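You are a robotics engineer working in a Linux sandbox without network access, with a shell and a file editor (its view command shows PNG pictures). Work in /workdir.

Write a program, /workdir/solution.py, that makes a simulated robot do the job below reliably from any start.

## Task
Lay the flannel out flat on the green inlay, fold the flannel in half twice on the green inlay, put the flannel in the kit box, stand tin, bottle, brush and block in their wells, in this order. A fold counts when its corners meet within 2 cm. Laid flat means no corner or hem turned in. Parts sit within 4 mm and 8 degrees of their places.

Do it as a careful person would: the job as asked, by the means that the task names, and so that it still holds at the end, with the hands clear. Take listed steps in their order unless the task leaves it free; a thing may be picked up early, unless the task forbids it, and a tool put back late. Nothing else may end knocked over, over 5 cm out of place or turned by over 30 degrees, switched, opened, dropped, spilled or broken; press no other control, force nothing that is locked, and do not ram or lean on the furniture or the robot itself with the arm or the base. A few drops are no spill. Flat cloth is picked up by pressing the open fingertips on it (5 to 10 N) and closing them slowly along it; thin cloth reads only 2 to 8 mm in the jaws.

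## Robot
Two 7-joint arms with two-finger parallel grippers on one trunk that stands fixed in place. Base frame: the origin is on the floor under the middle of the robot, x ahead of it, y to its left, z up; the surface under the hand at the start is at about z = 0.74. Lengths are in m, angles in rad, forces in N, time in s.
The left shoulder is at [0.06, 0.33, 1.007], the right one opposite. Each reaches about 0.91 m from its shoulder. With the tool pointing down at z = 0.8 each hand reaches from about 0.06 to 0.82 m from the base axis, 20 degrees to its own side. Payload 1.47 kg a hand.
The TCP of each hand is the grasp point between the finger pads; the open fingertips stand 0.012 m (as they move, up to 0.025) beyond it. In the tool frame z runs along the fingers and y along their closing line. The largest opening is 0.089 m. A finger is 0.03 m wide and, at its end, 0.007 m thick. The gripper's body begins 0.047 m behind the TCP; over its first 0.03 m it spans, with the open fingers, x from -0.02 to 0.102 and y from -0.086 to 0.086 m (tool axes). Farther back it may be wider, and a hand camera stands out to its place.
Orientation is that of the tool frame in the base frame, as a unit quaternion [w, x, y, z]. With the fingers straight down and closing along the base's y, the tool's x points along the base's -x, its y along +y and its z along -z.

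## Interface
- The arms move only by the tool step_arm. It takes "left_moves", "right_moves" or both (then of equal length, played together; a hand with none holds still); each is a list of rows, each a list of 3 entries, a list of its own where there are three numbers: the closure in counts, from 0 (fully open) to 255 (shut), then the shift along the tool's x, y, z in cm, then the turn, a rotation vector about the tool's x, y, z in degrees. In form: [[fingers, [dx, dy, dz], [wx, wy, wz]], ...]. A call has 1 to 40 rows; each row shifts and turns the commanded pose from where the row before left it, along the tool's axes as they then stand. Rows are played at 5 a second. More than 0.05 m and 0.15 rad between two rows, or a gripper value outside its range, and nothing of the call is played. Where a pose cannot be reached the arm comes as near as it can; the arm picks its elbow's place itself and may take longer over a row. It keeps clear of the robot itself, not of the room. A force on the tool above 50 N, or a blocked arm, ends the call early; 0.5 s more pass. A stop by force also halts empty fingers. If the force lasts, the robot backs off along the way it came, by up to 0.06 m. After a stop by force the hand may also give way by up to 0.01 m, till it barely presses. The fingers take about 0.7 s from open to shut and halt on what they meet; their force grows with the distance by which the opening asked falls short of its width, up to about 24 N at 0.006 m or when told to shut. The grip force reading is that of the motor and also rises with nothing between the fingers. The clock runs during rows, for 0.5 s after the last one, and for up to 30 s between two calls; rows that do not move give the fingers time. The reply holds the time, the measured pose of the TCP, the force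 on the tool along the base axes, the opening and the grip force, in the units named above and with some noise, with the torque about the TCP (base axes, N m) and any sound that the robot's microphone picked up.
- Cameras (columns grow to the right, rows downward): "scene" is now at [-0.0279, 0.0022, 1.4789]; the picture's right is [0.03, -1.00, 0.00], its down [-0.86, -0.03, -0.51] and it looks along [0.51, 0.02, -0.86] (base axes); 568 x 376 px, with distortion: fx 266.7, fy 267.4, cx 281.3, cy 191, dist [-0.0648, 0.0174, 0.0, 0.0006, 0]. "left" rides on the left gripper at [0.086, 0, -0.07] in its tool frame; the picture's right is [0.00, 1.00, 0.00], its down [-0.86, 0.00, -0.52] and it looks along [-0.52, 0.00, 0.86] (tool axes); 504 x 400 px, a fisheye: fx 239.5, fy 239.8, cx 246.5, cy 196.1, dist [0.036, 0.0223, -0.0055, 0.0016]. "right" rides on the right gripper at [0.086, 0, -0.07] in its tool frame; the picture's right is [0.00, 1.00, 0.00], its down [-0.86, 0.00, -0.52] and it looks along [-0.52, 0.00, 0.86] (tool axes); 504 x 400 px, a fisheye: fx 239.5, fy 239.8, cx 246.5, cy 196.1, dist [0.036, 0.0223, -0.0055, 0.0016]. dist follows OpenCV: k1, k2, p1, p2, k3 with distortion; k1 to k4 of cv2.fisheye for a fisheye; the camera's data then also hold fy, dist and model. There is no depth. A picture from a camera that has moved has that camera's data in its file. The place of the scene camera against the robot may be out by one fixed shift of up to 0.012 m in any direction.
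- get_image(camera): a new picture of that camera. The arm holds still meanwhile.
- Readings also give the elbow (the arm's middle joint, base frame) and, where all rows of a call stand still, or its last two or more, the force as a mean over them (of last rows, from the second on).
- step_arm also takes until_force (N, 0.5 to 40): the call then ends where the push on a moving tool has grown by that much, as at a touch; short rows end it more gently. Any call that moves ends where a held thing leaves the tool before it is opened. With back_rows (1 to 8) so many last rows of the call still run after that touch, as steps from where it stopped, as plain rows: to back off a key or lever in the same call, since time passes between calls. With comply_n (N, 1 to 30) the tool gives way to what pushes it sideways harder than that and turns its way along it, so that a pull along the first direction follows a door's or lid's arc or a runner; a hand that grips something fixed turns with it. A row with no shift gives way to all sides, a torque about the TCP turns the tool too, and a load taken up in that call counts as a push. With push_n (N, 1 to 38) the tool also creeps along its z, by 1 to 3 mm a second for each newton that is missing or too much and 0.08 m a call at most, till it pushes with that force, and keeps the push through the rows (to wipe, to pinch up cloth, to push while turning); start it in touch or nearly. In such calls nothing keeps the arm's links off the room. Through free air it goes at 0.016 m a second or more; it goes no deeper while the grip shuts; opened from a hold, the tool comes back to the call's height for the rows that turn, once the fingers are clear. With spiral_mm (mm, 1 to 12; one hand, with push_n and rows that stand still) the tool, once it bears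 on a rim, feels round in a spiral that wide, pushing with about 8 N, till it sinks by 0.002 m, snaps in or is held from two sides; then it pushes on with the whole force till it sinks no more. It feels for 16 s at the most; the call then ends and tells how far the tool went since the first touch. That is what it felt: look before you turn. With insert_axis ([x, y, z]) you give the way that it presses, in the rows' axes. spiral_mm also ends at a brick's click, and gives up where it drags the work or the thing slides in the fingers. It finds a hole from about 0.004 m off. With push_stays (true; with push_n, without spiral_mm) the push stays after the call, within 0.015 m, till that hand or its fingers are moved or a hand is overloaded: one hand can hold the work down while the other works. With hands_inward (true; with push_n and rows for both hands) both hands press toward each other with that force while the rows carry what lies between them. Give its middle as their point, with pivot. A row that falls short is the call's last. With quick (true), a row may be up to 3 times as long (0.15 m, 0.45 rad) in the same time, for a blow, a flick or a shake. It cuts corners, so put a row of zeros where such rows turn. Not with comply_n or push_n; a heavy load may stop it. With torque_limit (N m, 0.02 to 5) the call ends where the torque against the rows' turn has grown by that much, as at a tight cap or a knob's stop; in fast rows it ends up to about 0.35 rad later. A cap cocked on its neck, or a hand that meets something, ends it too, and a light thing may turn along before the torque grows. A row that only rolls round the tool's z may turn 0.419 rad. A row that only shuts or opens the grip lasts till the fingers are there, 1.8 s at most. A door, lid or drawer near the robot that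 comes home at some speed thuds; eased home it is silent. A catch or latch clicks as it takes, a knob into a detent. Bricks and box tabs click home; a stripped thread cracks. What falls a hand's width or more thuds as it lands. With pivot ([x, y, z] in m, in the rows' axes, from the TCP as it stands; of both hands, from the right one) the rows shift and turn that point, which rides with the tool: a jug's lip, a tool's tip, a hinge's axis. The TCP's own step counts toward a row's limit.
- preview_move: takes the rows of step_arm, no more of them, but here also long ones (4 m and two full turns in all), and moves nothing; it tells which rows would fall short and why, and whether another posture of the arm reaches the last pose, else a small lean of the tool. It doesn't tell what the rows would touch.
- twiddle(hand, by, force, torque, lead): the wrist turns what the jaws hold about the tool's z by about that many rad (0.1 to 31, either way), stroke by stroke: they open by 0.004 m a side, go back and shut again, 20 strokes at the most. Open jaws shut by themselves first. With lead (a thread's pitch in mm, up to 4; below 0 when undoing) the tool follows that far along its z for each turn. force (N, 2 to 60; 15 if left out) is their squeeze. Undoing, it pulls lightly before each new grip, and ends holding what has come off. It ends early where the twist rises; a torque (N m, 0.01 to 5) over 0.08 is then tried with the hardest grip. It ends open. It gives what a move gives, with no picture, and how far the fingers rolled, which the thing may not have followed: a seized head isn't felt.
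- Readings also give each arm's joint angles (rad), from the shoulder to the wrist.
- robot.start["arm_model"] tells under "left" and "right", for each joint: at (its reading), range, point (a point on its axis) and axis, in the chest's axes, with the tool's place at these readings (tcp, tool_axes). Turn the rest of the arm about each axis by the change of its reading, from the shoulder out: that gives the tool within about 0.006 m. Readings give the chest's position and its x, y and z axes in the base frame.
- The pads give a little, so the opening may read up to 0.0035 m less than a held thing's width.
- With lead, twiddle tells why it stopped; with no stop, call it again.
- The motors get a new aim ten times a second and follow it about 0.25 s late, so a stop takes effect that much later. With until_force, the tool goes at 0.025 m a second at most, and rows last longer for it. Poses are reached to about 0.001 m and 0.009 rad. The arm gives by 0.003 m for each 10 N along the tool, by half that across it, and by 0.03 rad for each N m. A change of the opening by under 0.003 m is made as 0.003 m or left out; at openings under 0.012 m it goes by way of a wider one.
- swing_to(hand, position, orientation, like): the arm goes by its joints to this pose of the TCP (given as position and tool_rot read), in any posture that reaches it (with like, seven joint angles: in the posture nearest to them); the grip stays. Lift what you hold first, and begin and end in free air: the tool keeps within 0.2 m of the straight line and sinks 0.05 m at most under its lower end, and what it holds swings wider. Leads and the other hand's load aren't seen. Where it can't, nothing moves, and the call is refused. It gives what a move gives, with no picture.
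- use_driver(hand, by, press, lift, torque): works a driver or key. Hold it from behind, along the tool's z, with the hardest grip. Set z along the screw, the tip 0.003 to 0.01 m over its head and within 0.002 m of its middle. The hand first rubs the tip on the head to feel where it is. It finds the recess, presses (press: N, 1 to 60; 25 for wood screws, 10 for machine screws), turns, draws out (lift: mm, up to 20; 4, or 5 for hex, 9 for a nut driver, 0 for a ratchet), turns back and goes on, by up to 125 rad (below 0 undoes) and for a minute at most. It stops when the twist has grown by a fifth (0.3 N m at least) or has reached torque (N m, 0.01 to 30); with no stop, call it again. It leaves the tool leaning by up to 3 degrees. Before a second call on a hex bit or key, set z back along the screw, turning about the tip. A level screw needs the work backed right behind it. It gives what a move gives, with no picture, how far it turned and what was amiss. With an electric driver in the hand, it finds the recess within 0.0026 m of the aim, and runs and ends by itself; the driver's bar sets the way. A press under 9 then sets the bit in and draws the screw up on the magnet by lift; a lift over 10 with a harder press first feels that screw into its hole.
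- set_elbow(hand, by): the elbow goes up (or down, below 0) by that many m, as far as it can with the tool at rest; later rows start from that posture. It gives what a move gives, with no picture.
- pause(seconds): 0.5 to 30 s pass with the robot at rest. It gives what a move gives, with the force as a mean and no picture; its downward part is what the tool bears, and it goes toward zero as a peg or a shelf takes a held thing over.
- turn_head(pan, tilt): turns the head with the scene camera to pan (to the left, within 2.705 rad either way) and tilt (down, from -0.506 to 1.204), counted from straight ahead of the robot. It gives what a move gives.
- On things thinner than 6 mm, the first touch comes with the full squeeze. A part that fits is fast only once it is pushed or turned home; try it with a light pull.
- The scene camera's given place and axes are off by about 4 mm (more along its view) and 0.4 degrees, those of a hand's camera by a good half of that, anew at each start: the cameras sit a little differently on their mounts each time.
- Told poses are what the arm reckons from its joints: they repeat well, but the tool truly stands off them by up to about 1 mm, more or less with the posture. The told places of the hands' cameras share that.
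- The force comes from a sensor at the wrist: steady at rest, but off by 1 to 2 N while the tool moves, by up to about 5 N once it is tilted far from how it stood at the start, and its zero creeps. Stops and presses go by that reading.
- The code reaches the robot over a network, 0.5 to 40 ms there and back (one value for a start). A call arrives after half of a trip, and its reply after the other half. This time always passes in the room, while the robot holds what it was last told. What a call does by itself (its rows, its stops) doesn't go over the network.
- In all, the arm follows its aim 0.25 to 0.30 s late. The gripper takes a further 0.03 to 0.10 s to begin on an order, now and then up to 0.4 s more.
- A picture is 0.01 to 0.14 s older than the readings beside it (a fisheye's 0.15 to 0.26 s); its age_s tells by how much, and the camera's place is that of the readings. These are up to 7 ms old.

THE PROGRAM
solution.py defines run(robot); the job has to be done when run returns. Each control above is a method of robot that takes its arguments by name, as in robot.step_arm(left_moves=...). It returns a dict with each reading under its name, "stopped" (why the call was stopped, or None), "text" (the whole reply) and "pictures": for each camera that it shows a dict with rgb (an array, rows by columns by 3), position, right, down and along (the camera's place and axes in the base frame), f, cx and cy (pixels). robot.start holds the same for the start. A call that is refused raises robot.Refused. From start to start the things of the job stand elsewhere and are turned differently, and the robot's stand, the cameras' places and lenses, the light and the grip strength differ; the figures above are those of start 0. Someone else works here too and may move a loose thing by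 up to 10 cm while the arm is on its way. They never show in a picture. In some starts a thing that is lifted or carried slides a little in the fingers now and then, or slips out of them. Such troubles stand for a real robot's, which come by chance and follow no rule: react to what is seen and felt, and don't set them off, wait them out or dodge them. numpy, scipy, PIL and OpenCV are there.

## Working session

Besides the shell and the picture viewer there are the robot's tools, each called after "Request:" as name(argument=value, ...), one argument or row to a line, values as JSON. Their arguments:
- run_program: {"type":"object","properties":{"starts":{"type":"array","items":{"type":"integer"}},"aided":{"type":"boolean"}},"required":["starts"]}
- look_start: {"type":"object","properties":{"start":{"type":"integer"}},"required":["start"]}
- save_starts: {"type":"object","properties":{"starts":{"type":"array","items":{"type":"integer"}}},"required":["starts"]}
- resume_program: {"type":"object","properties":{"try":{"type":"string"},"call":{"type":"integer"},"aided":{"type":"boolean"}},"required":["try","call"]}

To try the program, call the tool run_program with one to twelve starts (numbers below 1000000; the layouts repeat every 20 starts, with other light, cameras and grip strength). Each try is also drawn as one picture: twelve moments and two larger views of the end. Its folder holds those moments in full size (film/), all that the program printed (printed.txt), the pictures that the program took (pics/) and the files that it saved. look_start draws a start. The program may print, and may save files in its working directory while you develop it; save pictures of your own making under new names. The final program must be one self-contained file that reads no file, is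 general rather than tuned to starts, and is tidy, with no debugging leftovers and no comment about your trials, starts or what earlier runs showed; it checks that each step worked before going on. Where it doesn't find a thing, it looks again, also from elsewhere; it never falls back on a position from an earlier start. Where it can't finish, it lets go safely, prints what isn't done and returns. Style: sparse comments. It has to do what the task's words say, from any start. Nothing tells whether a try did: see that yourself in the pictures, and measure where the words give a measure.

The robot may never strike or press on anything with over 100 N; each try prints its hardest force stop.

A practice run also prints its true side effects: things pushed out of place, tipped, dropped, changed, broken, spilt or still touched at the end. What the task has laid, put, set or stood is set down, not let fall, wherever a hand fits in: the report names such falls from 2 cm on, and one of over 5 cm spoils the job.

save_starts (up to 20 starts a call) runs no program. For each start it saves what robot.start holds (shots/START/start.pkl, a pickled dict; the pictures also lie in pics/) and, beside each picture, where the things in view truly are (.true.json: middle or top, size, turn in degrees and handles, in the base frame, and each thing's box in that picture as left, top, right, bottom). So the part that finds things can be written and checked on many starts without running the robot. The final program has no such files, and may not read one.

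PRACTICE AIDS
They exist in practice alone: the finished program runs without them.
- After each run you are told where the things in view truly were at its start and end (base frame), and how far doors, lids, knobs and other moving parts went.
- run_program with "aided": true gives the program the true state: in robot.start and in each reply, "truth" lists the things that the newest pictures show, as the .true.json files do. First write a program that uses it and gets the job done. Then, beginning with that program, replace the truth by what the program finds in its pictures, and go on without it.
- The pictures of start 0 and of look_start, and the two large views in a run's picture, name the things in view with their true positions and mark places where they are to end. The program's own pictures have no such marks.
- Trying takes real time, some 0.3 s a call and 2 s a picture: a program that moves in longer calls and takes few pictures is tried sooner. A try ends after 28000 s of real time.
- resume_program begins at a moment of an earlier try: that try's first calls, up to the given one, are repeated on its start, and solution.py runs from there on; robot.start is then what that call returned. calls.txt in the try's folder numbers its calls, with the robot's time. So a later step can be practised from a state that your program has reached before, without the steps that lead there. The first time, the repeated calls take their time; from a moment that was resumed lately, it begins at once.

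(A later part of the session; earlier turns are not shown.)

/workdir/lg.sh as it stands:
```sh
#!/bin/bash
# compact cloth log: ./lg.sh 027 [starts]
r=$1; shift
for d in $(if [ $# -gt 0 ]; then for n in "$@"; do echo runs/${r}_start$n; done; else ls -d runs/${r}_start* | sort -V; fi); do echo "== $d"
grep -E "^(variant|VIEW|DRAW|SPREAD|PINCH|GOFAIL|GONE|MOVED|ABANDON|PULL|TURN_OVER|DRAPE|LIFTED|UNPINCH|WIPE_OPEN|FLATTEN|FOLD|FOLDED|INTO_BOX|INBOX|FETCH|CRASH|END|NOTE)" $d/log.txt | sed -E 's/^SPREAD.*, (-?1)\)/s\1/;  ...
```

```bash
cd /workdir && cat src/80_pincers.py src/85_flannel.py
```

```text
TIP = 0.025
PINCH = 0.04
ONE_LAYER, TWO_LAYERS = 0.0012, 0.0026
CLOSING = [PINCH, PINCH, PINCH, 0.031, 0.022, 0.0135, 0, 0]
OPENING = [0, 0, 0.014, 0.022, 0.03, 0.038, 0.046, 0.046]


def low_edge(R):
    """Where along their width leaning fingertips bear on the table."""
    return -0.015 * float(np.clip(12 * R[2, 0], -1, 1))


class Hold:
    """Two pinches on the flannel, and how the hands stand to the line from the right one to the left one."""

    def __init__(self, poses, apart=0.0):
        self.apart = apart
        self.edge = {h: low_edge(R) for h, (_, R) in poses.items()}
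        left, right = ((poses[h][0] + poses[h][1] @ (self.edge[h], 0, TIP))[:2] for h in HANDS)
        self.mid, self.angle, self.span = (left + right) / 2, bearing(left - right), norm(left - right)
        self.turn = {h: aim_of(R)[0] - self.angle for h, (_, R) in poses.items()}


class Pincers:
    """Pinches cloth up, carries it and lets it go, with one hand or both."""

    def __init__(self, scene):
        self.scene, self.table, self.rig = scene, scene.table, scene.rig

    def pose(self, hand, xy, z, heading, lean=(0.0, 0.0), edge=None):
        """The tool pose with the fingertips at a height over a place; near the table both are equally high."""
        def place(R):
            x = low_edge(R) if edge is None else edge
            return at(xy, self.table.z + z + 0.015 * abs(R[2, 0]) + x * R[2, 0]) - R @ (x, 0, TIP)

        if z < 0.02:
            try:
                return self.rig.reach(hand, place, heading, lean, toward(heading))
            except Unreachable:
                pass
        p, R = self.rig.reach(hand, place, heading, lean)
        if z < 0.005 and abs(R[2, 1]) > 0.11:
            raise Unreachable
        return p, R

    def pair(self, hold, mid, z, angle, roll=0.0, sway=0.0):
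        """Both hands' poses in a hold, their wrists leaning ahead by roll and to the left by sway."""
        e = toward(angle)
        return {h: self.pose(h, mid + SIDES[h] * e * hold.span / 2, z, angle + hold.turn[h],
                             roll * across(e) - (SIDES[h] * hold.apart + sway) * e, hold.edge[h]) for h in HANDS}

    def glide(self, hold, start, end, sway=0.0):
        """Stages between two stations (middle, height, angle, roll) of a hold."""
        steps = end[0] - start[0], end[1] - start[1], wrap(end[2] - start[2]), end[3] - start[3]
        n = int(max(norm(steps[0]) / 0.1, abs(steps[1]) / 0.12, abs(steps[2]) / 11)) + 1
        return [self.pair(hold, *(old + u * step for old, step in zip(start, steps)), sway) for u in np.arange(1, n + 1) / n]

    def hoist(self, hold, path):
        """Stages that lift the cloth and take it to the first station of a path."""
        up = (hold.mid, 0.17, hold.angle, 0.0)
        return [self.pair(hold, hold.mid, 0.09, hold.angle), self.pair(hold, *up), *self.glide(hold, up, path[0])]

    def along(self, hold, path):
        return [self.pair(hold, *station) for station in path]

    def choose(self, paths, pinches=(None,), apart=0.0, widest=None):
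        """The first path that the hands can follow from one of some pinches (None: the present one), and its number."""
        for path, (k, pinch) in itertools.product(paths, enumerate(pinches)):
            hold = Hold(pinch or self.poses(), apart)
            try:
                stages = self.hoist(hold, path) + self.along(hold, path)
                if widest:
                    hold.span = widest
                    stages[-len(path):] = self.along(hold, path)
            except Unreachable:
                continue
            if self.feasible(stages, pinch):
                return path, k
        return None, None

    def poses(self):
        return {h: (self.rig.place(h), self.rig.axes(h)) for h in HANDS}

    def raised(self, poses, height, opening=None):
        return {h: (p + UP * height, R, opening) for h, (p, R) in poses.items()}

    def ways(self, stages):
        return {h: [stage[h] for stage in stages] for h in stages[0]}

    def clearance(self, hand, q, opening):
        points, radii = self.rig.balls(hand, q, opening)
        return np.min(self.scene.distance(points[2:]) - radii[2:])

    def feasible(self, stages, start=None):
        """Whether the arms can go through the stages, from where they are or from some poses."""
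        if start and not self.fits(start):
            return False
        q = {h: self.rig.joints(h) for h in HANDS}
        q.update({h: self.rig.posture(h, *pose) for h, pose in (start or {}).items()})
        if any(joints is None for joints in q.values()):
            return False
        state = start and {h: (*pose, PINCH) for h, pose in {**self.poses(), **start}.items()}
        poses = self.rig.route(self.ways(stages), start=state)
        return self.rig.rehearse(poses, q, self.clearance)[0] > (0.006 if start else 0.0)

    def holding(self, hands=HANDS):
        return all(self.rig.opening[h] == 0 and self.rig.width(h) > 0.0007 for h in hands)

    def go(self, stages, step=0.035, **options):
        """Carry the cloth through the stages; tells whether it is still held at their end."""
        if not self.feasible(stages):
            return False
        stopped = self.rig.move(self.ways(stages), step, 0.1, **options)
        return not stopped and self.rig.arrived(self.ways(stages)) and self.holding(stages[0])

    def hover(self, poses, opening=PINCH):
        ways = self.ways([self.raised(poses, 0.09, opening)])
        if self.rig.fly(ways, drift=0.3):
            return True
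        if len(poses) == 2:
            self.table.park()
            return all(self.rig.fly({h: ways[h]}, drift=0.3) for h in ('right', 'left'))
        return False

    def fits(self, poses):
        """Whether the open fingers stand clear of the box and the things."""
        fingers = finger_balls(PINCH)
        return all(np.min(self.scene.distance(p + fingers[:, :3] @ R.T) - fingers[:, 3]) > 0.012 for p, R in poses.values())

    def press(self, hands, openings, force, staying=None):
        """Keep the fingertips on the table with a force while the jaws move.

        A hand with a direction in staying goes that way by as much as each of its fingers closes.
        """
        moves = {}
        for hand in hands:
            way = self.rig.axes(hand).T @ at((staying or {}).get(hand, (0, 0)), 0) * 100
            steps = -np.diff(np.maximum(np.r_[self.rig.opening[hand], openings], 0.003)) / 2
            moves[hand + '_moves'] = [[counts(w), (way * s).tolist(), [0, 0, 0]] for w, s in zip(openings, steps)]
            self.rig.opening[hand] = openings[-1]
        self.rig.call('step_arm', push_n=force, **moves)

    def wipe(self, hand, out):
        """Press and open the jaws, so that one finger stays while the other one slides outward."""
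        side = np.sign(self.rig.axes(hand)[:2, 1] @ out)
        widths = np.r_[0.014, 0.014, np.linspace(0.014, 0.08, 9), 0.08]
        rows = [[counts(new), [0, 50 * side * (new - old), 100 * (fingertip(old) - fingertip(new))], [0, 0, 0]]
                for old, new in zip(widths, widths[1:])]
        self.rig.opening[hand] = widths[-1]
        self.rig.call('step_arm', push_n=6, **{hand + '_moves': rows})
        self.lift([hand], 0.09)

    def lift(self, hands, height, **options):
        self.rig.move({h: [(self.rig.place(h) + UP * height, None)] for h in hands}, **options)

    def rise(self, hands, aside=None):
        """Lift the hands off cloth that they pressed, and open them wide if it clings."""
        rig = self.rig
        ways = {h: [(rig.place(h) + at((aside or {}).get(h, (0, 0)), 0.02), None)] for h in hands}
        if aside and rig.move(ways, 0.012, until_force=9):
            rig.grip({h: 0.06 for h in hands}, rest=3)
        self.lift(hands, 0.08)

    def pinch(self, tries, force, taken=None, staying=None):
        """Pinch at one set of poses after the other, until each hand holds cloth and passes the test taken."""
        todo = list(tries[0])
        for poses in tries:
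            poses = {h: poses[h] for h in todo}
            self.rig.move(self.ways([self.raised(poses, 0.03, PINCH), poses]), 0.03)
            self.press(todo, CLOSING, force, staying)
            self.lift(todo, 0.04, rest=3)
            todo = [h for h in todo if self.rig.width(h) < ONE_LAYER or (taken and not taken(h))]
            if not todo:
                return True
            self.unpinch([h for h in todo if self.holding([h])], staying)
        return False

    def unpinch(self, hands, staying=None):
        """Put a pinch back and smooth it out."""
        if hands:
            self.lift(hands, self.table.z + TIP + 0.006 - min(self.rig.place(h)[2] for h in hands), step=0.012)
            self.press(hands, OPENING, 6, staying)
            self.lift(hands, 0.03)

    def release(self, hands=HANDS, onward=(0.0, 0.0)):
        """Open a little and lift the hands away."""
        self.rig.move({h: [(None, None, 0.022), (None, None), (self.rig.place(h) + at(onward, 0.03), None),
                           (self.rig.place(h) + at(onward, 0.1), None)] for h in hands})

    def abandon(self, home):
        """Bring whatever is still held back over the inlay, lower it and let go."""
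        rig = self.rig
        hands = [h for h in HANDS if self.holding([h])]
        for hand in HANDS:
            if hand not in hands and rig.place(hand)[2] < self.table.z + 0.1:
                self.release([hand])
        try:
            if len(hands) == 2:
                hold = Hold(self.poses(), 15.0 * (norm(rig.place('left') - rig.place('right')) < 0.2))
                low = rig.place('left')[2] < self.table.z + 0.12 and self.table.on_inlay(hold.mid)
                high, over = (hold.mid, 0.3, hold.angle, 0), (home - (0.08, 0), 0.3, 90, 0)
                self.go([self.pair(hold, hold.mid, 0.02, hold.angle)] if low else [
                    self.pair(hold, *high), *self.glide(hold, high, over), *self.glide(hold, over, (home + (0.06, 0), 0.03, 90, 0))])
            elif hands:
                hand, p = hands[0], rig.place(hands[0])
                self.table.park(*set(HANDS) - {hand})
                heading, side = aim_of(rig.axes(hand))[0], np.array([0, SIDES[hand]])
                low = p[2] < self.table.z + 0.12 and self.table.on_inlay(p)
                spots = [(p, 0.02)] if low else [(p, 0.42), (home - 0.1 * side, 0.42), (home + 0.1 * side, 0.03)]
                self.go([{hand: self.pose(hand, xy[:2], z, heading)} for xy, z in spots])
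        except Unreachable:
            pass
        if hands:
            self.release(hands)
CORNER = 0.024
HOOK = 0.0115
EDGE = 0.02
# Ways of the fingertips while they lay hanging cloth down: distance along the table, and height.
LAY_FOLD = [(-0.24, 0.175), (-0.24, 0.15), (-0.14, 0.115), (-0.07, 0.07), (-0.025, 0.033), (0.0, 0.008)]
LAY_IN_BOX = [(-0.13, 0.14), (-0.05, 0.11), (0.0, 0.07), (0.035, 0.035), (0.058, 0.016)]
FLIPS = [(0, 0), (0, 180), (180, 0), (180, 180)]


def fold_path(mid, angle, roll):
    """The path that lays two hanging halves down with their fold at a place."""
    return [(mid + u * toward(angle - 90), z, angle, roll * ramp(u, -0.14, 0.0)) for u, z in LAY_FOLD]


def ridge(a, b):
    """Pairs of spots to pinch just within two hems, each pair a little deeper."""
    return [(a - inset * unit(a - b), b + inset * unit(a - b)) for inset in (0.013, 0.018, 0.024)]


class Flannel:
    """Lays the flannel flat, folds it twice and puts it in the box."""

    def __init__(self, scene):
        self.scene, self.table, self.rig = scene, scene.table, scene.rig
        self.hands = Pincers(scene)
        self.home = self.work_place()
        self.let_go_at, self.thick = [], []

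    def work_place(self):
        """The middle of the flat flannel: as near to the right hand as the things beside the inlay allow."""
        edge = np.array([(x, -SIDE / 2, self.table.z + 0.02) for x in np.linspace(-0.17, 0.19, 19)])
        for dy in np.arange(-0.03, 0.0701, 0.01):
            home = self.table.mid + (np.clip(0.47 - self.table.mid[0], -0.06, -0.01), dy)
            if self.scene.distance(edge + at(home, 0)).min() > 0.055:
                break
        return home

    def see(self, hand, xy, height=0.42, thickness=0.003):
        """The silhouette from straight above a place, and whether all of it shows."""
        for heading in (0, -90 * SIDES[hand], 90 * SIDES[hand]):
            cam = self.table.view(hand, xy - 0.1 * height * toward(heading), height, heading, 10.0, 0.04)
            if cam:
                mask, known = cloth_plan(self.table, cam, thickness)
                if mask.sum() * self.table.grid.cell ** 2 < 0.002:
                    break
                return Shape(self.table.grid, mask), not (grow(mask, 2) & ~known).any()
        return None, False

    def overview(self, xy=None, height=0.42, thickness=0.003):
        """The whole silhouette, looked for in other places too if it isn't at the expected one."""
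        spots = [self.home if xy is None else xy, self.table.mid + (0, 0.15), self.scene.box.mid, self.table.mid]
        for spot in spots:
            for _ in range(3):
                hand = 'left' if spot[1] > self.table.low[1] + 0.08 else 'right'
                self.table.park(*set(HANDS) - {hand})
                shape, whole = self.see(hand, spot, height, thickness)
                if shape is None:
                    break
                if whole and norm(shape.mid - spot) < 0.25 * height:
                    return shape
                spot, height = shape.mid, 0.46
            if shape:
                return shape
        raise Trouble('the flannel is not to be seen')

    def closer(self, shape, hand, tip):
        """The silhouette and a tip of it as a hovering hand sees them; no tip if it has gone."""
        mask, known = cloth_plan(self.table, self.table.look(hand))
        near = known & (np.linalg.norm(self.table.grid.xy - tip, axis=-1) < 0.09)
        if not (mask & near).any():
            return shape, None
        shape = Shape(self.table.grid, largest(np.where(near, mask, shape.mask)))
        for places, reach in (([place for place, _, _ in shape.tips(155)], 0.03), (shape.line, 0.02)):
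            seen = min(places, key=lambda place: norm(place - tip), default=tip + 1)
            if norm(seen - tip) < reach:
                return shape, seen
        return shape, None

    def unmoved(self, shape, poses, thickness=0.003):
        """Whether the hovering hands see the flannel where it was."""
        for hand, (p, _) in poses.items():
            mask, known = cloth_plan(self.table, self.table.look(hand), thickness)
            near = known & (np.linalg.norm(self.table.grid.xy - p[:2], axis=-1) < 0.11)
            if shrink((mask ^ shape.mask) & near, 2).sum() * self.table.grid.cell ** 2 > 0.00015:
                return False
        return True

    def pinch_tips(self, shape, tips, offsets, headings, share, **options):
        """Pinch the flannel at some offsets from its tips, as seen from close by."""
< truncated lines 304-518 >
...s.hover(down, 0.0) and self.unmoved(shape, down):
                    self.rig.move(hands.ways([down]), 0.03)
                    self.rig.move(hands.ways([down] * 3 + [out] * 3), 0.003, push_n=5)
                    hands.rise(HANDS, {h: 0.012 * SIDES[h] * e for h in HANDS})
                return True
        return False

    def slack_lines(self, shape):
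        """Lines along which the flannel falls short, as (how much, spots at the ends), in the order to pull them."""
        quad = Quad(shape)
        corners = np.array([shape.nearest(corner) for corner in quad.corners]) - 0.026 * quad.outward
        middles = np.array([shape.nearest(middle) for middle in quad.middles])
        lines = [(SIDE - quad.sides[k], corners[[k, k - 3]]) for k in range(4)]
        for a, b in (middles[::2], middles[1::2]):
            lines.append((SIDE - 0.002 - norm(a - b), np.array([a + 0.02 * unit(b - a), b + 0.02 * unit(a - b)])))
        lines = sorted((line for line in lines if line[0] > 0.0095), key=lambda line: -line[0])
        if np.ptp(quad.diagonals) > 0.01:
            lines.append((np.ptp(quad.diagonals) / 2, corners[np.argmin(quad.diagonals)::2]))
        return lines

    def stretch(self, shape):
        """Pull out pleats and slant, along each line for as long as that helps."""
        def same(a, b):
            return min(norm(a - b), norm(a - b[::-1])) < 0.09

        done = []
        for _ in range(8):
            lines = [line for line in self.slack_lines(shape) if not any(same(line[1], spots) for spots in done)]
            if not lines or not self.is_open(shape) or Quad(shape).blunt > HOOK + 0.002:
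                break
            lack, spots = lines[0]
            if any(self.pull(shape, spots + inward * (shape.mid - spots.mean(0)), lack / 2 + 0.004) for inward in (0, 0.35)):
                shape = self.overview()
            if any(same(spots, ends) and left > 0.65 * lack for left, ends in self.slack_lines(shape)):
                done.append(spots)
                if lack > 0.025 or len(done) > 1:
                    break
        return shape

    def wipe_open(self, shape, quad, k):
        """Pin the flannel with one finger while the other one wipes a turned-in corner outward."""
        hands, out = self.hands, quad.outward[k]
        start = quad.corners[k] - (0.022 + 2 * max(quad.gaps[k], 0.012)) * out
        for hand, by in itertools.product(HANDS if start[1] > self.home[1] else HANDS[::-1], (90, -90)):
            try:
                down = {hand: hands.pose(hand, start, 0.003, bearing(out) + by, 2 * out)}
            except Unreachable:
                continue
            p, R = down[hand]
            self.table.park(*set(HANDS) - {hand})
            if abs(wrap(bearing(out) + by - self.rig.azimuth(hand, start))) < 150 and hands.feasible(
                    [{hand: (p + at(0.035 * out, 0), R, 0.08)}], down):
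                if hands.hover(down, 0.014) and self.unmoved(shape, down):
                    self.rig.move(hands.ways([down]), 0.03)
                    hands.wipe(hand, out)
                return

    def wipe_corners(self, shape, places):
        """Wipe the corners at some places, each for as long as it helps."""
        quad = Quad(shape)
        for place in places:
            for _ in range(3):
                before = quad.gaps[quad.corner_at(place)]
                self.wipe_open(shape, quad, quad.corner_at(place))
                shape = self.overview()
                quad = Quad(shape)
                if not 0.008 < quad.gaps[quad.corner_at(place)] < before - 0.003:
                    break
        return shape

    def suspects(self, quad):
        """The corners that seem to be turned in, or whose hem does, the worst first."""
        lack = quad.gaps + 0.7 * np.maximum(SIDE - 0.011 - np.minimum(quad.sides, np.roll(quad.sides, 1)), 0)
        return [quad.corners[k] for k in np.argsort(-lack) if lack[k] > 0.0085]

    def turn_over(self, shape, place):
        """Lay the flannel on its other face, where what was turned under at a corner can be wiped open."""
        quad = Quad(shape)
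        k = quad.corner_at(place)
        for hem in sorted((k, k - 1), key=lambda i: -abs(quad.middles[i][0] - quad.mid[0])):
            a, b = sorted((shape.nearest(0.27 * quad.corners[(hem + i) % 4] + 0.73 * quad.corners[(hem + j) % 4])
                           for i, j in ((0, -1), (1, 2))), key=lambda end: -end[1])
            side = -1 if across(a - b) @ (quad.mid - a) > 0 else 1
            end = self.spread_end(-side) + (side * 0.226, 0)
            if self.drape(shape, ridge(a, b), self.paths(end, side, 0.21), (0.02 * side, 0)):
                self.let_go_at = [self.rig.place(h)[:2] for h in HANDS]
                shape = self.overview()
                quad = Quad(shape)
                trailing = np.argsort(side * quad.corners[:, 0])[:2]
                blunt = [i for i in trailing if quad.gaps[i] > 0.008]
                return self.wipe_corners(shape, quad.corners[blunt or trailing])
            shape = self.overview()
            if not self.is_open(shape):
                break
        return shape

    def fetch(self, shape):
        """Bring the flannel back onto the inlay."""
        hands, grid = self.hands, self.table.grid
        hand = 'left' if shape.mid[1] > self.table.low[1] + 0.1 else 'right'
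        inside = np.minimum(ndimage.distance_transform_edt(shape.mask) * grid.cell, 0.03)[shape.mask]
        spots = grid.xy[shape.mask]
        level = np.minimum(self.scene.distance(np.c_[spots, np.full(len(spots), self.table.z + Box.RIM)]), 0.022)
        spot = spots[np.argmax(inside + level - 0.02 * np.linalg.norm(spots - shape.mid, axis=1))]
        for heading in self.rig.azimuth(hand, spot) + np.array([0, 60, -60, 120, -120]):
            over, down, high = ({hand: hands.pose(hand, spot, z, heading)} for z in (0.034, 0.021, 0.2))
            if hands.feasible([hands.raised(over, 0.05), high], over) and hands.hover(over):
                self.rig.move(hands.ways([over]), 0.03)
                self.rig.move(hands.ways([down, hands.raised(down, -0.02)]), 0.005, until_force=4)
                hands.pinch([{hand: hands.poses()[hand]}] * 2, 8)
                hands.go([high])
                return

    def is_open(self, shape):
        quad = Quad(shape)
        on_inlay = all(self.table.on_inlay(corner, -0.008) for corner in quad.corners)
        return on_inlay and shape.area > 0.7 * SIDE ** 2 and quad.sides.min() > 0.215 and quad.blunt < 0.06

    def is_flat(self, shape, leeway=1.0):
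        quad = Quad(shape)
        misfits = np.abs(quad.sides - SIDE).max(), quad.blunt, quad.stray, np.ptp(quad.diagonals)
        return np.all(np.less(misfits, leeway * np.array([0.014, 0.009, 0.012, 0.02])))

    def smooth(self, shape):
        """Wipe open what is turned in on top, and pull out the pleats."""
        if Quad(shape).blunt < HOOK:
            shape = self.stretch(shape)
        quad = Quad(shape)
        if shape.area > 0.82 * SIDE ** 2 and quad.blunt > 0.0085:
            shape = self.wipe_corners(shape, quad.corners[quad.gaps > max(0.0085, 0.6 * quad.blunt)])
            if Quad(shape).blunt < min(HOOK, quad.blunt - 0.003):
                shape = self.stretch(shape)
        return shape

    def flatten(self, shape):
        """Work the flannel until it lies flat and square; gives its silhouette."""
        spreads = remedies = 0
        for _ in range(20):
            try:
                plan = None
                if self.is_open(shape):
                    shape = self.smooth(shape)
                    if self.is_open(shape) and self.is_flat(shape, 1 + 0.08 * remedies):
                        return shape
                    remedies += 1
                if self.is_open(shape) and shape.area > 0.82 * SIDE ** 2:
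                    quad, spreads = Quad(shape), 0
                    sound = [(a, b) for a, b in self.hems(shape, quad) if max(a[2], b[2]) < 118 and norm(a[0] - b[0]) > 0.28]
                    plan = remedies % 2 and self.plan_spread(shape, sound, [1])
                    if not plan:
                        shape = self.turn_over(shape, (self.suspects(quad) or quad.corners)[0])
                if not plan and shape.area > (0.42, 0.6, 9)[spreads] * SIDE ** 2:
                    plan = self.plan_spread(shape, self.hems(shape, Quad(shape)))
                spreads = spreads + 1 if plan else 0
                if plan:
                    done = self.spread(shape, *plan)
                elif self.table.on_inlay(shape.mid, 0.04):
                    done = self.open_heap(shape)
                else:
                    done = self.fetch(shape)
            except Unreachable:
                done = False
            if not done:
                self.hands.abandon(self.home)
            shape = self.overview()
        raise Trouble('the flannel does not lie flat')

    def drape(self, shape, spots, paths, onward, apart=0.0, taken=None):
        """Pinch a ridge up between two spots, lay the flannel along one of some paths, and let it go."""
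        hands, e, options = self.hands, unit(np.subtract(*spots[0])), []
        for flips in [(0, 180)] if apart else FLIPS:
            try:
                options.append([{h: hands.pose(h, xy, 0.003, bearing(e) + flip, -SIDES[h] * apart * e)
                                 for h, xy, flip in zip(HANDS, ends, flips)} for ends in spots])
            except Unreachable:
                pass
        path, k = hands.choose(paths, [tries[0] for tries in options], apart)
        if path is None:
            return False
        if hands.hover(options[k][0]) and self.unmoved(shape, options[k][0]) and hands.pinch(options[k], 9, taken):
            hold, path = Hold(hands.poses(), apart), hands.choose(paths, apart=apart)[0]
            if path and hands.go(hands.hoist(hold, path), 0.03, rest=2) and hands.go(hands.along(hold, path), 0.028):
                hands.release(HANDS, onward)
                return True
        hands.abandon(self.home)
        return False

    def fold_once(self, shape):
        quad = Quad(shape)
        k = quad.facing(toward(88))
        ends = quad.middles[[k, k - 2]] + 0.004 * across(unit(quad.middles[k] - quad.mid))
        mid, onward = self.home + (0.01, 0) + 0.06 * toward(-65), toward(-65)
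        self.drape(shape, ridge(*ends), [fold_path(mid, 25, 15)], 0.02 * onward)
        return self.overview(mid - 0.06 * onward, 0.42, 0.005)

    def fold_twice(self, shape):
        quad = Quad(shape)
        k = min(np.argsort(quad.sides)[2:], key=lambda side: -quad.middles[side] @ toward(115))
        e = across(unit(quad.middles[k - 1] - quad.middles[k - 3]))
        e *= np.sign(e @ toward(115))
        hem = quad.middles[k] - 0.002 * across(e)
        spots = [(hem - inset * e, hem - 0.146 * e) for inset in (0.004, 0.002, 0.006, 0.0)]
        mid = self.home + (0.09, -0.05)

        def taken(hand):
            return hand == 'right' or 0.0023 < self.rig.width(hand) < 0.005

        self.drape(shape, spots, self.over_edge(mid, 0.15, 0.19) + [fold_path(mid, 90, 0)], (0, 0), 15.0, taken)
        return self.overview(mid - (0.055, 0), 0.26, 0.008)

    def is_folded(self, shape, times):
        """Whether the silhouette is as small and trim as it is when the corners meet."""
        quad = Quad(shape)
        short, long = np.sort(quad.sides).reshape(2, 2)
        over = np.r_[2 * (short - SIDE / 2), long - SIDE if times == 1 else 2 * (long - SIDE / 2)]
        return over.min() > -0.025 and over.max() < 0.03 and quad.blunt < 0.016 and quad.stray < 0.014

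    def scoop(self, poses, back):
        """Close on a fold from beyond it, with the inner fingers staying where they stand."""
        hands = self.hands
        self.rig.move(hands.ways([hands.raised(poses, 0.035, 0.036), poses]), 0.02)
        hands.press(HANDS, [0.036, 0.036, 0.03, 0.025, 0.019, 0.0135, 0, 0, 0], 7, {h: 0.9 * back for h in HANDS})

    def into_box(self, shape):
        """Take the folded flannel by its fold and slide it into the box over the near rim."""
        hands, box, quad = self.hands, self.scene.box, Quad(shape)
        k = quad.facing(toward(0))
        e = unit(quad.corners[(k + 1) % 4] - quad.corners[k])
        back, bay = across(e), box.world(Box.BAY)
        poses = {h: hands.pose(h, quad.middles[k] + 0.013 * back + SIDES[h] * 0.069 * e, 0.006,
                               bearing(SIDES[h] * e), 7 * back - SIDES[h] * 15 * e) for h in HANDS}

        def stages(hold, angle, height, sway, roll):
            onward = toward(angle - 90)
            lifted = (hold.mid + 0.1 * back, height, hold.angle, roll)
            over = (bay + LAY_IN_BOX[0][0] * onward, height, angle, roll)
            rise = [hands.pair(hold, hold.mid + u * back, z, hold.angle) for u, z in ((0.01, 0.045), (0.05, 0.12), (0.1, 0.19))]
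            carry = [hands.pair(hold, *lifted), *hands.glide(hold, lifted, over, sway)]
            lay = [hands.pair(hold, bay + u * onward, z, angle, roll * share, sway)
                   for (u, z), share in zip(LAY_IN_BOX, (1.0, 0.8, 0.6, 0.4, 0.3))]
            return rise, carry, lay

        square = wrap(box.yaw - 85, 90) + 85
        for way in itertools.product(square + np.array([0, 5, -5, 10, -10]), (0.26, 0.22), (0, 10, 18), (0, 15, 30, 40)):
            try:
                if not hands.feasible(sum(stages(Hold(poses, 15.0), *way), []), poses):
                    continue
                if not hands.hover(poses, 0.036) or not self.unmoved(shape, poses, 0.008):
                    return
                self.scoop(poses, back)
                hold = Hold(hands.poses(), 15.0)
                hold.span -= 0.004
                rise, carry, lay = stages(hold, *way)
            except Unreachable:
                continue
            if hands.go(rise, 0.03) and hands.go(carry, 0.03) and hands.go(lay, 0.02, until_force=12):
                hands.release()
                return
            break
        hands.abandon(self.home)

    def is_in_box(self, shape):
        return np.abs(self.scene.box.local(shape.line) - Box.BAY).max() < 0.106 and self.is_folded(shape, 2)

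    def put_away(self):
        shape = self.overview()
        for _ in range(5):
            shape = self.fold_once(self.flatten(shape))
            folded = False
            for _ in range(3):
                if self.is_folded(shape, 1):
                    shape = self.fold_twice(shape)
                    folded = self.is_folded(shape, 2)
            for _ in range(3 * folded):
                if self.table.on_inlay(shape.mid, 0.06) and self.is_folded(shape, 2):
                    self.scene.find_box()
                    self.into_box(shape)
                    shape = self.overview(self.scene.box.world(Box.BAY), 0.3, 0.016)
                    if self.is_in_box(shape):
                        return
        raise Trouble('the flannel is not folded in the box')
```

```bash
cd /workdir && sed -n 84,310p src/85_flannel.py
```

```text
            if shrink((mask ^ shape.mask) & near, 2).sum() * self.table.grid.cell ** 2 > 0.00015:
                return False
        return True

    def pinch_tips(self, shape, tips, offsets, headings, share, **options):
        """Pinch the flannel at some offsets from its tips, as seen from close by."""
        def poses(deeper):
            spots = {h: shape.pinch_near(tips[h] + offsets[h], across(toward(headings[h])), PINCH, share) for h in tips}
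            return {h: self.hands.pose(h, xy + deeper * unit(shape.mid - xy), 0.004, headings[h]) for h, xy in spots.items()}

        tips = dict(tips)
        if not self.hands.hover(poses(0.0)):
            return False
        for hand in tips:
            shape, tips[hand] = self.closer(shape, hand, tips[hand])
            if tips[hand] is None:
                return False
        return self.hands.pinch([poses(deeper) for deeper in (0.0, 0.005, 0.011, 0.018)], 8, **options)

    def is_thin(self, hand):
        return self.rig.width(hand) < TWO_LAYERS

    def draw_out(self, shape, tips):
        """Hang the flannel from the first thin tip that the left hand can take and draw it out across the inlay."""
        hands, way = self.hands, toward(58)
        start = self.home + (-0.12, -0.16)
        for (tip, inward, _), skew, flip in itertools.product(tips, (0, 20, -20), (0, 180)):
            heading = bearing(-inward) + flip + skew
            try:
                pinch = {'left': hands.pose('left', tip + 0.02 * inward, 0.004, heading)}
                stages = [hands.raised(pinch, 0.2)] + [
                    {'left': hands.pose('left', start + u * way, z, 58 + flip + skew)}
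                    for u, z in ((0.0, 0.445), (0.13, 0.36), (0.39, 0.045), (0.45, 0.011))]
            except Unreachable:
                continue
            if abs(wrap(heading - self.rig.azimuth('left', tip))) < 160 and hands.feasible(stages, pinch):
                taken = self.is_thin if len(self.thick) < 2 else None
                if not self.pinch_tips(shape, {'left': tip}, {'left': 0.0}, {'left': heading}, 0.62, taken=taken):
                    self.thick.append(tip)
                    return False
                self.thick = []
                return hands.go(stages, 0.04)
        return False

    def over_edge(self, end, drop, width):
        """Paths that let hanging cloth down before the table and draw it over the edge, which unrolls its corners."""
        edge, paths = self.table.low[0] - EDGE, []
        for shift in (0.0, -0.04, -0.08, 0.04):
            def place(x):
                return np.array([x, end[1] + shift * np.clip((end[0] - x) / (end[0] - edge), 0, 1)])

            flank = np.array([at(place(x) - (0, width / 2), self.table.z + 0.01) for x in np.linspace(edge, end[0], 20)])
            if shift > 0 or self.scene.distance(flank).min() > 0.015:
                stations = [(edge - 0.04, drop + 0.06, 1), (edge - 0.04, drop - 0.05, 1), (edge + 0.35 * drop, 0.55 * drop, 0.7),
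                            (min(edge + drop, end[0] - 0.06), 0.25 * drop, 0.3), (end[0] - 0.028, 0.028, 0), (end[0], 0.006, 0)]
                paths += [[(place(x), z, 90, roll * share) for x, z, share in stations] for roll in (10, 28)]
        return paths

    def paths(self, end, side, drop=0.29, width=SIDE):
        """Paths that lay hanging cloth out to an end, ahead (side 1) or toward the robot, the best first."""
        shoulder = self.rig.chain['right'].point[0]
        farthest = shoulder[0] + np.sqrt(0.79 ** 2 - (end[1] - 0.13 - shoulder[1]) ** 2)
        run = np.array([np.clip(end[0] - side * (drop + 0.14), 0.24, farthest) - end[0], 0.0])
        way = [(1.0, drop + 0.075), (0.98, drop + 0.02), (0.55, drop - 0.055), (0.3, 0.42 * drop), (0.08, 0.022), (0.0, 0.005)]
        flat = [[(end + share * u * run, z, 90, 0.0) for u, z in way] for share in (1.0, 0.85)]
        return self.over_edge(end, drop, width) + flat if side > 0 else flat

    def hang_and_lay(self, paths, widest):
        """Lift what both hands hold, take up the slack between them and lay it out."""
        hands, rig = self.hands, self.rig
        hold = Hold(hands.poses())
        span = hold.span - 0.01
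        widest = max(widest, hold.span)
        path = hands.choose(paths, widest=widest)[0]
        hold.span = span
        if path is None or not hands.go(hands.hoist(hold, path), 0.04, rest=2):
            return False
        before, hold.span = norm(rig.place('left') - rig.place('right')), widest
        rig.move(hands.ways(hands.along(hold, path[:1])), 0.02, until_force=2.0)
        hold.span = span + norm(rig.place('left') - rig.place('right')) - before - 0.002
        if not hands.holding() or not hands.go(hands.along(hold, path)):
            return False
        self.let_go_at = [rig.place(h)[:2] for h in HANDS]
        return True

    def spread_end(self, side):
        middle = np.clip(0.46 + 0.08 * side, self.table.mid[0] - 0.055, self.table.mid[0] + 0.05)
        return np.array([middle + side * 0.113, self.home[1]])

    def spread(self, shape, tips, inward, headings, side):
        """Hang the flannel from the ends of a hem, lay it out and smooth those corners outward."""
        hands = self.hands
        taken = self.is_thin if shape.area < 0.55 * SIDE ** 2 else None
        if not self.pinch_tips(shape, tips, {h: CORNER * inward[h] for h in HANDS}, headings, 0.5, staying=inward, taken=taken):
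            return False
        if not self.hang_and_lay(self.paths(self.spread_end(side), side), SIDE - 0.02):
            return False
        hands.press(HANDS, [0] + OPENING, 5, {h: 0.5 * unit((-side, -SIDES[h])) for h in HANDS})
        hands.rise(HANDS)
        return True

    def likely_corners(self, shape):
        """The tips of a heap, first those that are near and look right-angled at any scale."""
        def cost(tip):
            misfit = sum(abs(shape.cover(tip[0], radius) - 0.24) for radius in (0.03, 0.06, 0.09))
            held = any(norm(tip[0] - spot) < 0.12 for spot in self.let_go_at)
            return misfit + 0.5 * tip[0][0] + 0.2 * held + sum(norm(tip[0] - spot) < 0.07 for spot in self.thick)

        return sorted(shape.tips(), key=cost)

    def shoulders(self, shape, held):
        """Places on the hems that run from the far tip of a drawn-out flannel, short of where they turn into its flanks."""
        reach = np.linalg.norm(shape.line - held, axis=1)
        far = shape.line[np.argmax(reach)]
        aside = (shape.line - held) @ across(unit(far - held))
        usable = (np.linalg.norm(shape.line - far, axis=1) > 0.11) & (reach > reach.max() - 0.15)
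        found = []
        for side in (1, -1):
            score = np.where(usable & (side * aside > 0), side * aside + 0.45 * reach, 0)
            shoulder = shape.line[np.argmax(score)]
            if score.any():
                found.append((side * aside[np.argmax(score)], shape.nearest(shoulder + 0.008 * unit(far - shoulder))))
        return [place for _, place in sorted(found, key=lambda pair: -pair[0])]

    def open_heap(self, shape):
        """Draw the flannel out by a corner, take a hem across from it, and spread it between the two."""
        hands = self.hands
        tips = self.likely_corners(shape)
        for last in (False, True):
            if not self.draw_out(shape, tips):
                return False
            held = self.rig.place('left')[:2]
            views = (self.table.view('right', held + offset, 0.34, -45, 0.0, 0.04) for offset in ((-0.11, -0.33), (-0.1, -0.38)))
            cam = next(filter(None, views), None)
            mask = cloth_plan(self.table, cam)[0] if cam else None
            if cam is None or mask.sum() < 500:
                return False
            shape = Shape(self.table.grid, mask)
            tips = sorted(shape.tips(150), key=lambda tip: -norm(tip[0] - held))
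            if last or not tips or norm(tips[0][0] - held) > 0.32:
                break
            hands.release(['left'], 0.02 * toward(58))
            self.table.park('right')
        end = np.array([np.clip(0.57, self.table.mid[0] + 0.07, self.table.mid[0] + 0.17), self.home[1] + 0.03])
        paths = self.paths(end, 1, 0.31, 0.37)
        for tip in self.shoulders(shape, held):
            heading = self.second_heading(tip, paths)
            if heading is not None and self.pinch_tips(shape, {'right': tip}, {'right': 0.0}, {'right': heading}, 0.55):
                if self.hang_and_lay(paths, 0.35):
                    hands.release(HANDS, (0.02, 0.0))
                    return True
                break
        return False

    def second_heading(self, tip, paths):
        """How the right hand can pinch a tip, so that both hands can then lay the flannel out."""
        hands, options = self.hands, {}
        for heading in bearing(self.rig.place('left')[:2] - tip) + np.array([0, 180]):
            try:
                options[heading] = {'left': hands.poses()['left'], 'right': hands.pose('right', tip, 0.004, heading)}
            except Unreachable:
                pass
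        path, k = hands.choose(paths, options.values(), widest=0.35)
        return path and list(options)[k]

    def hems(self, shape, quad):
        """Pairs of tips that look like the two ends of one hem, the likeliest first."""
        corners = [(shape.nearest(corner), unit(quad.mid - corner), 90 + 2500 * gap) for corner, gap in zip(quad.corners, quad.gaps)]
        tips = shape.tips(130) if shape.area < 0.75 * SIDE ** 2 else []
        tips += [corner for corner in corners if all(norm(corner[0] - tip[0]) > 0.03 for tip in tips)]
        found = []
        for a, b in itertools.combinations(tips, 2):
            length, bulge = norm(a[0] - b[0]), shape.bulge(a[0], b[0])
            held = sum(norm(end[0] - spot) < 0.07 for end in (a, b) for spot in self.let_go_at)
            if 0.23 < length < 0.335 and bulge < 0.04 and (held < 2 or shape.area > 0.8 * SIDE ** 2):
                cost = 8 * abs(length - SIDE + 0.004) + 6 * bulge + (abs(a[2] - 92) + abs(b[2] - 92)) / 200 + 0.2 * held
                found.append((cost, a, b))
        return [(a, b) for _, a, b in sorted(found, key=lambda hem: hem[0])]

    def plan_spread(self, shape, hems, sides=(1, -1)):
        """The first hem that the hands can take and lay out to one of some sides, as the arguments of spread."""
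        hands = self.hands
        for ends in hems:
            for a, b in sorted((ends, ends[::-1]), key=lambda pair: pair[1][0][1] - pair[0][0][1]):
                e = unit(a[0] - b[0])
                side = 1 if across(e) @ (shape.mid - a[0]) > 0 else -1
                if side not in sides or abs(wrap(bearing(e) - 90)) > 115:
                    continue
                tips, inward, options = {'left': a[0], 'right': b[0]}, {}, []
                for hand, (_, _, angle) in zip(HANDS, (a, b)):
                    slant = np.radians(np.clip(angle, 50, 90) / 2)
                    inward[hand] = side * across(e) * np.sin(slant) - SIDES[hand] * e * np.cos(slant)
                for skew, flips in itertools.product((0, 20, -20), FLIPS):
                    headings = {h: bearing(-inward[h]) + flip + skew * (h == 'right') for h, flip in zip(HANDS, flips)}
                    try:
                        wide, shut = ({h: hands.pose(h, tips[h] + depth * inward[h], 0.004, headings[h]) for h in HANDS}
                                      for depth in (CORNER, CORNER + PINCH / 2))
                    except Unreachable:
                        continue
                    if max(abs(wrap(headings[h] - self.rig.azimuth(h, tips[h]))) for h in HANDS) < 160 and hands.fits(wide):
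                        options.append((headings, shut))
                path, k = hands.choose(self.paths(self.spread_end(side), side), [shut for _, shut in options], widest=SIDE - 0.02)
                if path:
                    return tips, inward, options[k][0], side
        return None

    def pull(self, shape, spots, slide):
        """Press the flannel at two spots and slide the fingers apart; tells whether the hands could."""
        hands = self.hands
        orders = sorted((spots, spots[::-1]), key=lambda ends: ends[1][1] - ends[0][1])
        for apart, turns, ends in itertools.product((0, 12, 22), itertools.product((90, -90, 0, 180), repeat=2), orders):
            e = unit(ends[0] - ends[1])
            if e[1] < -0.3:
                continue
            try:
                down, out, off = ({h: hands.pose(h, xy + SIDES[h] * by * e, 0.003, bearing(e) + twist, apart * toward(-90 * SIDES[h]))
                                   for h, xy, twist in zip(HANDS, ends, turns)} for by in (0, slide, slide + 0.012))
            except Unreachable:
                continue
            if hands.feasible([out, hands.raised(off, 0.02), hands.raised(off, 0.09)], down):
                if hands.hover(down, 0.0) and self.unmoved(shape, down):
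                    self.rig.move(hands.ways([down]), 0.03)
                    self.rig.move(hands.ways([down] * 3 + [out] * 3), 0.003, push_n=5)
                    hands.rise(HANDS, {h: 0.012 * SIDES[h] * e for h in HANDS})
                return True
        return False
```

```bash
cd /workdir && ./lg.sh 048 45 46 47 49 51 53 54 57 58 | cut -c1-330 | sed -E 's/(UNPINCH [0-9]+ )+/U /g'
```

```text
== runs/048_start45
variant 3 
 45 a.30 [217,247,355,37] [378,219] b64 s21 .3 d [112,199,246,71,304,47]  P [24] D P [2] NOTE E10,0 
 66 a.39 [300,165,92,300] [344,220] b11 s7 .38 d [129,299,299,123,315,6]  P [2] D P [2] NOTE E10,0 
 87 a.59 [278,287,103,342] [386,326] b12 s17 .57 d [257,254,161,273,131,395]  s-1 P [24,2] NOTE flat 
 101 a.94 [332,299,266,311] [430,421] b13 s17 .89 d [283,288,303,314,426,414] tuck [6,31,13,4] WIPE  
 110 a.94 [330,296,268,311] [429,421] b10 s16 .89 d [284,288,303,314,426,414] tuck [6,31,11,4] s1 P [24,2] NOTE E10,0 
 124 a.96 [317,321,299,278] [432,426] b9 s10 .93 d [305,289,308,313,429,429] tuck [13,5,6,12] NOTE side -85 21 PL NOTE trouble Trouble('time') END 133 1509 
== runs/048_start46
variant 11 
 47 a.30 [203,235,326,48] [348,215] b51 s19 .29 d [112,191,245,63,294,59]  P [2] D P [2] NOTE E10,0 
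 68 a.68 [289,302,140,346] [431,326] b10 s14 .65 d [302,293,296,156,443,175]  s-1 P [2,2] NOTE flat 
 83 a.76 [265,308,220,289] [397,369] b6 s11 .74 d [301,267,310,219,407,372] tuck [11,11,7,5] NOTE side -98 50 PL 
 95 a.91 [315,293,268,310] [436,400] b8 s11 .88 d [304,272,309,310,441,403] tuck [5,13,5,9] NOTE side 83 26 PL 
 105 a.95 [309,310,297,292] [426,428] b6 s15 .92 d [304,300,312,302,437,424] tuck [4,20,1,12] NOTE side -3 14 PL 
 115 a.95 [304,304,302,297] [432,422] b3 s12 .93 d [306,300,315,306,442,425] tuck [2,16,6,5] NOTE side -93 9 PL 
 125 a.96 [303,308,308,294] [432,426] b3 s12 .94 d [307,299,312,312,442,427] tuck [1,16,5,7] s1 P [25,2] NOTE E10,0 
 139 a.98 [306,317,310,291] [435,430] b7 s11 .95 d [315,301,297,314,438,429] tuck [6,10,10,7] NOTE side 3 15 PL 
 149 a.99 [305,314,311,303] [433,439] b5 s11 .96 d [313,303,312,314,441,437] tuck [4,13,6,4] FLATTEN 149  NOTE flat 1243 [[0.397,0.029,0.741],[0.401,0.342,0.741],[0.704,0.346,0.743],[0.711,0.034,0.741]] P [2,2] NOTE flat DRAPE 158 True 
 161 a.50 [153,314,153,323] [352,355] b13 s12 .49 d [315,15,312,6,309,318]  FOLDED 1 True U P [25,27] NOTE E10,0 DRAPE 176 True 
 179 a.29 [173,190,175,139] [249,227] b24 s19 .28 d [12,76,13,69,78,68]  NOTE fold2 xy 78 3d 78 [[17,33,1],[26,25,1],[-23,-34,2],[-20,-25,11]] FOLDED 2 False FOLDED 1 False FOLDED 1 False P [15] D P [25] NOTE None ABANDON 194 NOTE trouble Trouble('time') END 194 1984 
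== runs/048_start47
variant 1 
 42 a.26 [218,188,301,46] [329,217] b32 s14 .25 d [111,156,188,113,267,69]  P [21] D P [21] NOTE E10,0 
 63 a.61 [276,299,104,372] [432,314] b10 s13 .59 d [185,291,268,298,439,119]  s-1 P [21,23] NOTE flat 
 78 a.98 [311,306,305,309] [449,422] b6 s5 .95 d [307,306,312,298,446,418] tuck [3,1,1,8] NOTE 139 11 PL 
 90 a1.02 [315,312,311,314] [447,439] b6 s5 .98 d [313,312,316,308,446,437] tuck [3,0,1,6] FLATTEN 90  NOTE flat 876 [[0.281,0.048,0.744],[0.593,0.07,0.741],[0.577,0.382,0.745],[0.262,0.355,0.743]] P [21,21] NOTE flat DRAPE 100 True 
 103 a.52 [319,157,315,157] [355,352] b3 s3 .51 d [6,313,4,314,318,309]  FOLDED 1 True P [36,32] NOTE E10,0 DRAPE 112 True 
 115 a.27 [160,155,159,161] [224,225] b3 s2 .25 d [5,11,7,12,10,12]  NOTE fold2 xy 10 3d 12 [[-1,-1,12],[-3,-5,9],[-2,5,4],[5,2,2]] FOLDED 2 True FOLDED 1 False FOLDED 1 False FOLDED 2 True GOFAIL 124 [36,88] ABANDON 126 INTO_BOX 126  
 132 a.18 [163,109,147,116] [192,191] b8 s5 .19 d [14,10,9,18,11,9]  INBOX False [0.124,0.439] NOTE box xy 18 3d 18 [[-9,4,1],[0,-6,5],[2,4,3],[8,-3,1]] FOLDED 2 False FOLDED 2 False P [23] D U PINCH 170 False [0.0468] DRAW 170 False AB
== runs/048_start49
variant 9 
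 43 a.32 [246,225,319,22] [330,252] b41 s29 .29 d [93,179,212,101,269,56]  P [2] D P [2] NOTE E10,0 
 64 a.74 [317,280,189,312] [416,349] b21 s18 .71 d [293,280,249,141,389,238] tuck [102,32,10,47] s-1 P [24,36] NOTE flat 
 78 a.74 [305,288,275,215] [402,360] b22 s18 .71 d [263,294,277,152,367,313] tuck [93,15,8,38] s1 P [24,24] NOTE E10,0 
 96 a.94 [301,279,310,313] [440,409] b7 s14 .9 d [290,284,313,309,436,408] tuck [7,21,6,6] NOTE side 92 20 PL 
 111 a.97 [306,315,304,298] [435,430] b11 s12 .93 d [303,298,310,303,439,419] tuck [16,8,4,3] NOTE side -90 11 PL 
 124 a.98 [307,309,305,308] [434,435] b11 s12 .94 d [301,299,316,302,438,423] tuck [13,7,1,5] WIPE  
 136 a.98 [307,311,305,306] [435,434] b6 s13 .95 d [308,300,316,302,438,429] tuck [13,3,3,3] P [24,2] NOTE E10,0 DRAPE 145 True 
 148 a.74 [225,311,226,313] [379,390] b7 s11 .7 d [145,310,158,304,342,343] tuck [79,74,6,12] WIPE  NOTE trouble Trouble('time') END 155 1455 
== runs/048_start51
variant 2 
 45 a.32 [236,234,324,31] [341,242] b42 s20 .31 d [106,181,220,87,274,40]  P [19] D P [25] NOTE E28,0 GOFAIL 61 [19,25] GOFAIL 61 [19,25] ABANDON 62 
 68 a.22 [55,339,120,265] [359,260] b18 s16 .35 d [247,175,253,170,389,103]  P [15] FETCH 75  ABANDON 78 
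 81 a.25 [196,90,182,211] [246,221] b45 s28 .24 d [57,67,94,50,45,87]  P [19] D P [19] NOTE E28,0 
 102 a.47 [284,258,49,368] [395,270] b20 s19 .44 d [267,197,274,229,75,384]  s-1 P [25,15] NOTE flat 
 116 a.46 [60,290,283,299] [348,279] b25 s16 .44 d [273,152,197,234,122,252]  U P [19] D P [15] NOTE E28,0 GOFAIL 137 [19,15] GOFAIL 137 [19,15] ABANDON 138 NOTE trouble Trouble('time') END 138 1804 
== runs/048_start53
variant 4 
 42 a.30 [185,303,402,41] [421,196] b119 s28 .28 d [105,185,243,54,290,62]  P [2] D P [27] NOTE E10,0 GOFAIL 58 [2,27] ABANDON 60 
 63 a.30 [158,384,179,394] [539,255] b79 s20 .28 d [104,261,263,98,359,46]  U PINCH 89 False [0.0464] DRAW 89 False ABANDON 90 
 93 a.30 [124,369,140,399] [489,294] b73 s17 .29 d [109,258,259,105,362,46]  P [24] D P [2] D P [27] NOTE E10,0 GOFAIL 120 [2,27] GOFAIL 120 [2,27] ABANDON 121 NOTE trouble Trouble('time') END 121 1706 
== runs/048_start54
variant 0 
 43 a.28 [227,191,284,36] [294,242] b31 s24 .26 d [126,154,211,101,277,64]  P [19] D P [24] NOTE E10,0 
 64 a.57 [277,306,72,382] [425,314] b7 s7 .56 d [217,286,288,300,434,87]  s-1 P [84,24] NOTE flat 
 78 a.93 [282,307,309,301] [432,415] b8 s7 .9 d [279,311,302,301,435,408] tuck [6,6,7,8] NOTE side -92 19 PL 
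 90 a.98 [310,306,304,309] [445,424] b4 s5 .94 d [311,310,303,303,447,421] tuck [5,2,5,5] NOTE 136 9 PL 
 102 a1.01 [308,310,312,313] [444,435] b3 s6 .98 d [312,312,312,311,447,435] tuck [2,2,3,5] FLATTEN 102  NOTE flat 969 [[0.316,0.08,0.743],[0.628,0.086,0.743],[0.63,0.398,0.741],[0.318,0.391,0.744]] P [19,19] NOTE flat DRAPE 112 True 
 115 a.52 [310,158,321,155] [355,350] b7 s4 .51 d [9,315,10,315,322,308]  FOLDED 1 True U P [29,29] NOTE E10,0 DRAPE 130 True 
 133 a.28 [161,156,170,164] [234,227] b10 s8 .27 d [8,3,49,46,10,47]  NOTE fold2 xy 49 3d 49 [[-12,1,4],[-10,-6,1],[-11,-9,1],[32,14,6]] FOLDED 2 True FOLDED 1 False FOLDED 1 False FOLDED 2 True GOFAIL 142 [4,29] ABANDON 144 INTO_BOX 144  
 150 a.18 [131,129,99,168] [184,188] b10 s7 .18 d [17,27,43,85,44,70]  INBOX False [0.127,0.438] NOTE box xy 85 3d 85 [[-36,-5,2],[-19,-8,1],[8,-3,1],[47,15,5]] FOLDED 2 False FOLDED 2 False P [19] D P [16] D P [24] NOTE E10,0 NOTE trouble Trouble('time') END 179 2228 
== runs/048_start57
variant 10 
 42 a.33 [223,268,364,23] [376,229] b72 s25 .3 d [103,196,244,100,298,73]  P [24] D P [24] NOTE E10,0 
 63 a.69 [309,308,125,367] [448,325] b8 s7 .66 d [302,295,289,166,442,164]  s-1 P [19,24] NOTE flat 
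 77 a.98 [305,314,306,303] [448,420] b8 s7 .93 d [307,301,306,297,442,414] tuck [3,1,4,7] NOTE 136 11 PL 
 89 a1.02 [311,316,311,311] [446,438] b5 s4 .98 d [311,313,311,304,442,435] tuck [4,0,2,4] FLATTEN 89  NOTE flat 833 [[0.277,0.033,0.751],[0.265,0.344,0.741],[0.578,0.356,0.747],[0.581,0.045,0.741]] P [19,19] NOTE flat DRAPE 99 True 
 102 a.52 [316,157,318,159] [358,351] b4 s2 .51 d [312,4,314,10,316,310]  FOLDED 1 True U PINCH 129 False [0.0459,41] ABANDON 133 DRAPE 133 False 
 139 a.43 [267,158,256,154] [306,302] b8 s6 .42 d [237,20,249,14,257,229]  NOTE fold2 xy 256 3d 257 [[-118,-41,12],[106,36,1],[126,38,1],[-113,-32,2]] FOLDED 2 False FOLDED 1 False FOLDED 1 False s1 U P [24,24] NOTE E28,-4 NOTE trouble Trouble('time') END 157 1961 
== runs/048_start58
variant 8 
 52 a.20 [260,59,162,171] [283,176] b37 s13 .19 d [106,127,176,68,231,68]  P [25] D P [25] NOTE E28,-4 
 73 a.73 [291,314,157,337] [426,350] b10 s15 .7 d [157,263,299,307,420,217] tuck [125,19,8,2] s-1 P [2,2] NOTE None ABANDON 81 
 84 a.71 [292,301,157,339] [423,344] b13 s15 .68 d [150,263,298,301,412,215] tuck [124,19,4,9] s-1 P [25,2] NOTE flat 
 98 a.93 [294,279,311,318] [454,393] b10 s17 .89 d [272,299,304,296,437,390] tuck [32,11,11,12] NOTE side 7 21 PL 
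 108 a.95 [285,293,318,315] [453,401] b8 s18 .9 d [276,311,313,298,442,404] tuck [26,9,9,9] NOTE side -93 17 PL 
 120 a.98 [310,300,308,311] [450,419] b6 s8 .95 d [305,301,309,301,446,414] tuck [9,5,9,2] NOTE side 2 10 PL 
 130 a.99 [301,312,316,307] [450,423] b5 s6 .95 d [301,313,312,300,446,420] tuck [7,6,7,3] NOTE side -93 10 PL 
 143 a1.00 [313,310,311,310] [451,427] b4 s5 .96 d [310,307,312,302,446,424] tuck [5,7,8,1] NOTE 135 10 PL 
 156 a1.03 [313,314,316,313] [447,441] b4 s5 .99 d [311,313,316,314,446,441] tuck [5,4,2,3] FLATTEN 156  NOTE flat 1243 [[0.268,-0.022,0.742],[0.579,-0.021,0.742],[0.585,0.292,0.748],[0.269,0.292,0.743]] P [2,2] NOTE flat DRAPE 165 True 
 168 a.52 [157,318,158,316] [352,356] b3 s3 .51 d [7,314,4,315,316,313]  FOLDED 1 True U P [27,32] NOTE E10,0 DRAPE 183 True 
 186 a.27 [169,164,156,157] [229,228] b11 s9 .27 d [9,29,25,10,25,4]  NOTE fold2 xy 28 3d 29 [[1,7,7],[8,5,1],[-14,-13,7],[6,1,1]] FOLDED 2 True FOLDED 1 False FOLDED 1 False FOLDED 2 True INTO_BOX 198  
 202 a.27 [168,178,164,146] [234,229] b21 s16 .28 d [52,16,52,18,64,39]  FOLDED 2 False INBOX False [0.1,0.101] NOTE box xy 58 3d 64 [[9,29,11],[-8,-16,31],[0,-28,38],[-2,15,8]] P [15] FETCH 209  ABANDON 212 NOTE trouble Trouble('time') END 212 2193 
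```

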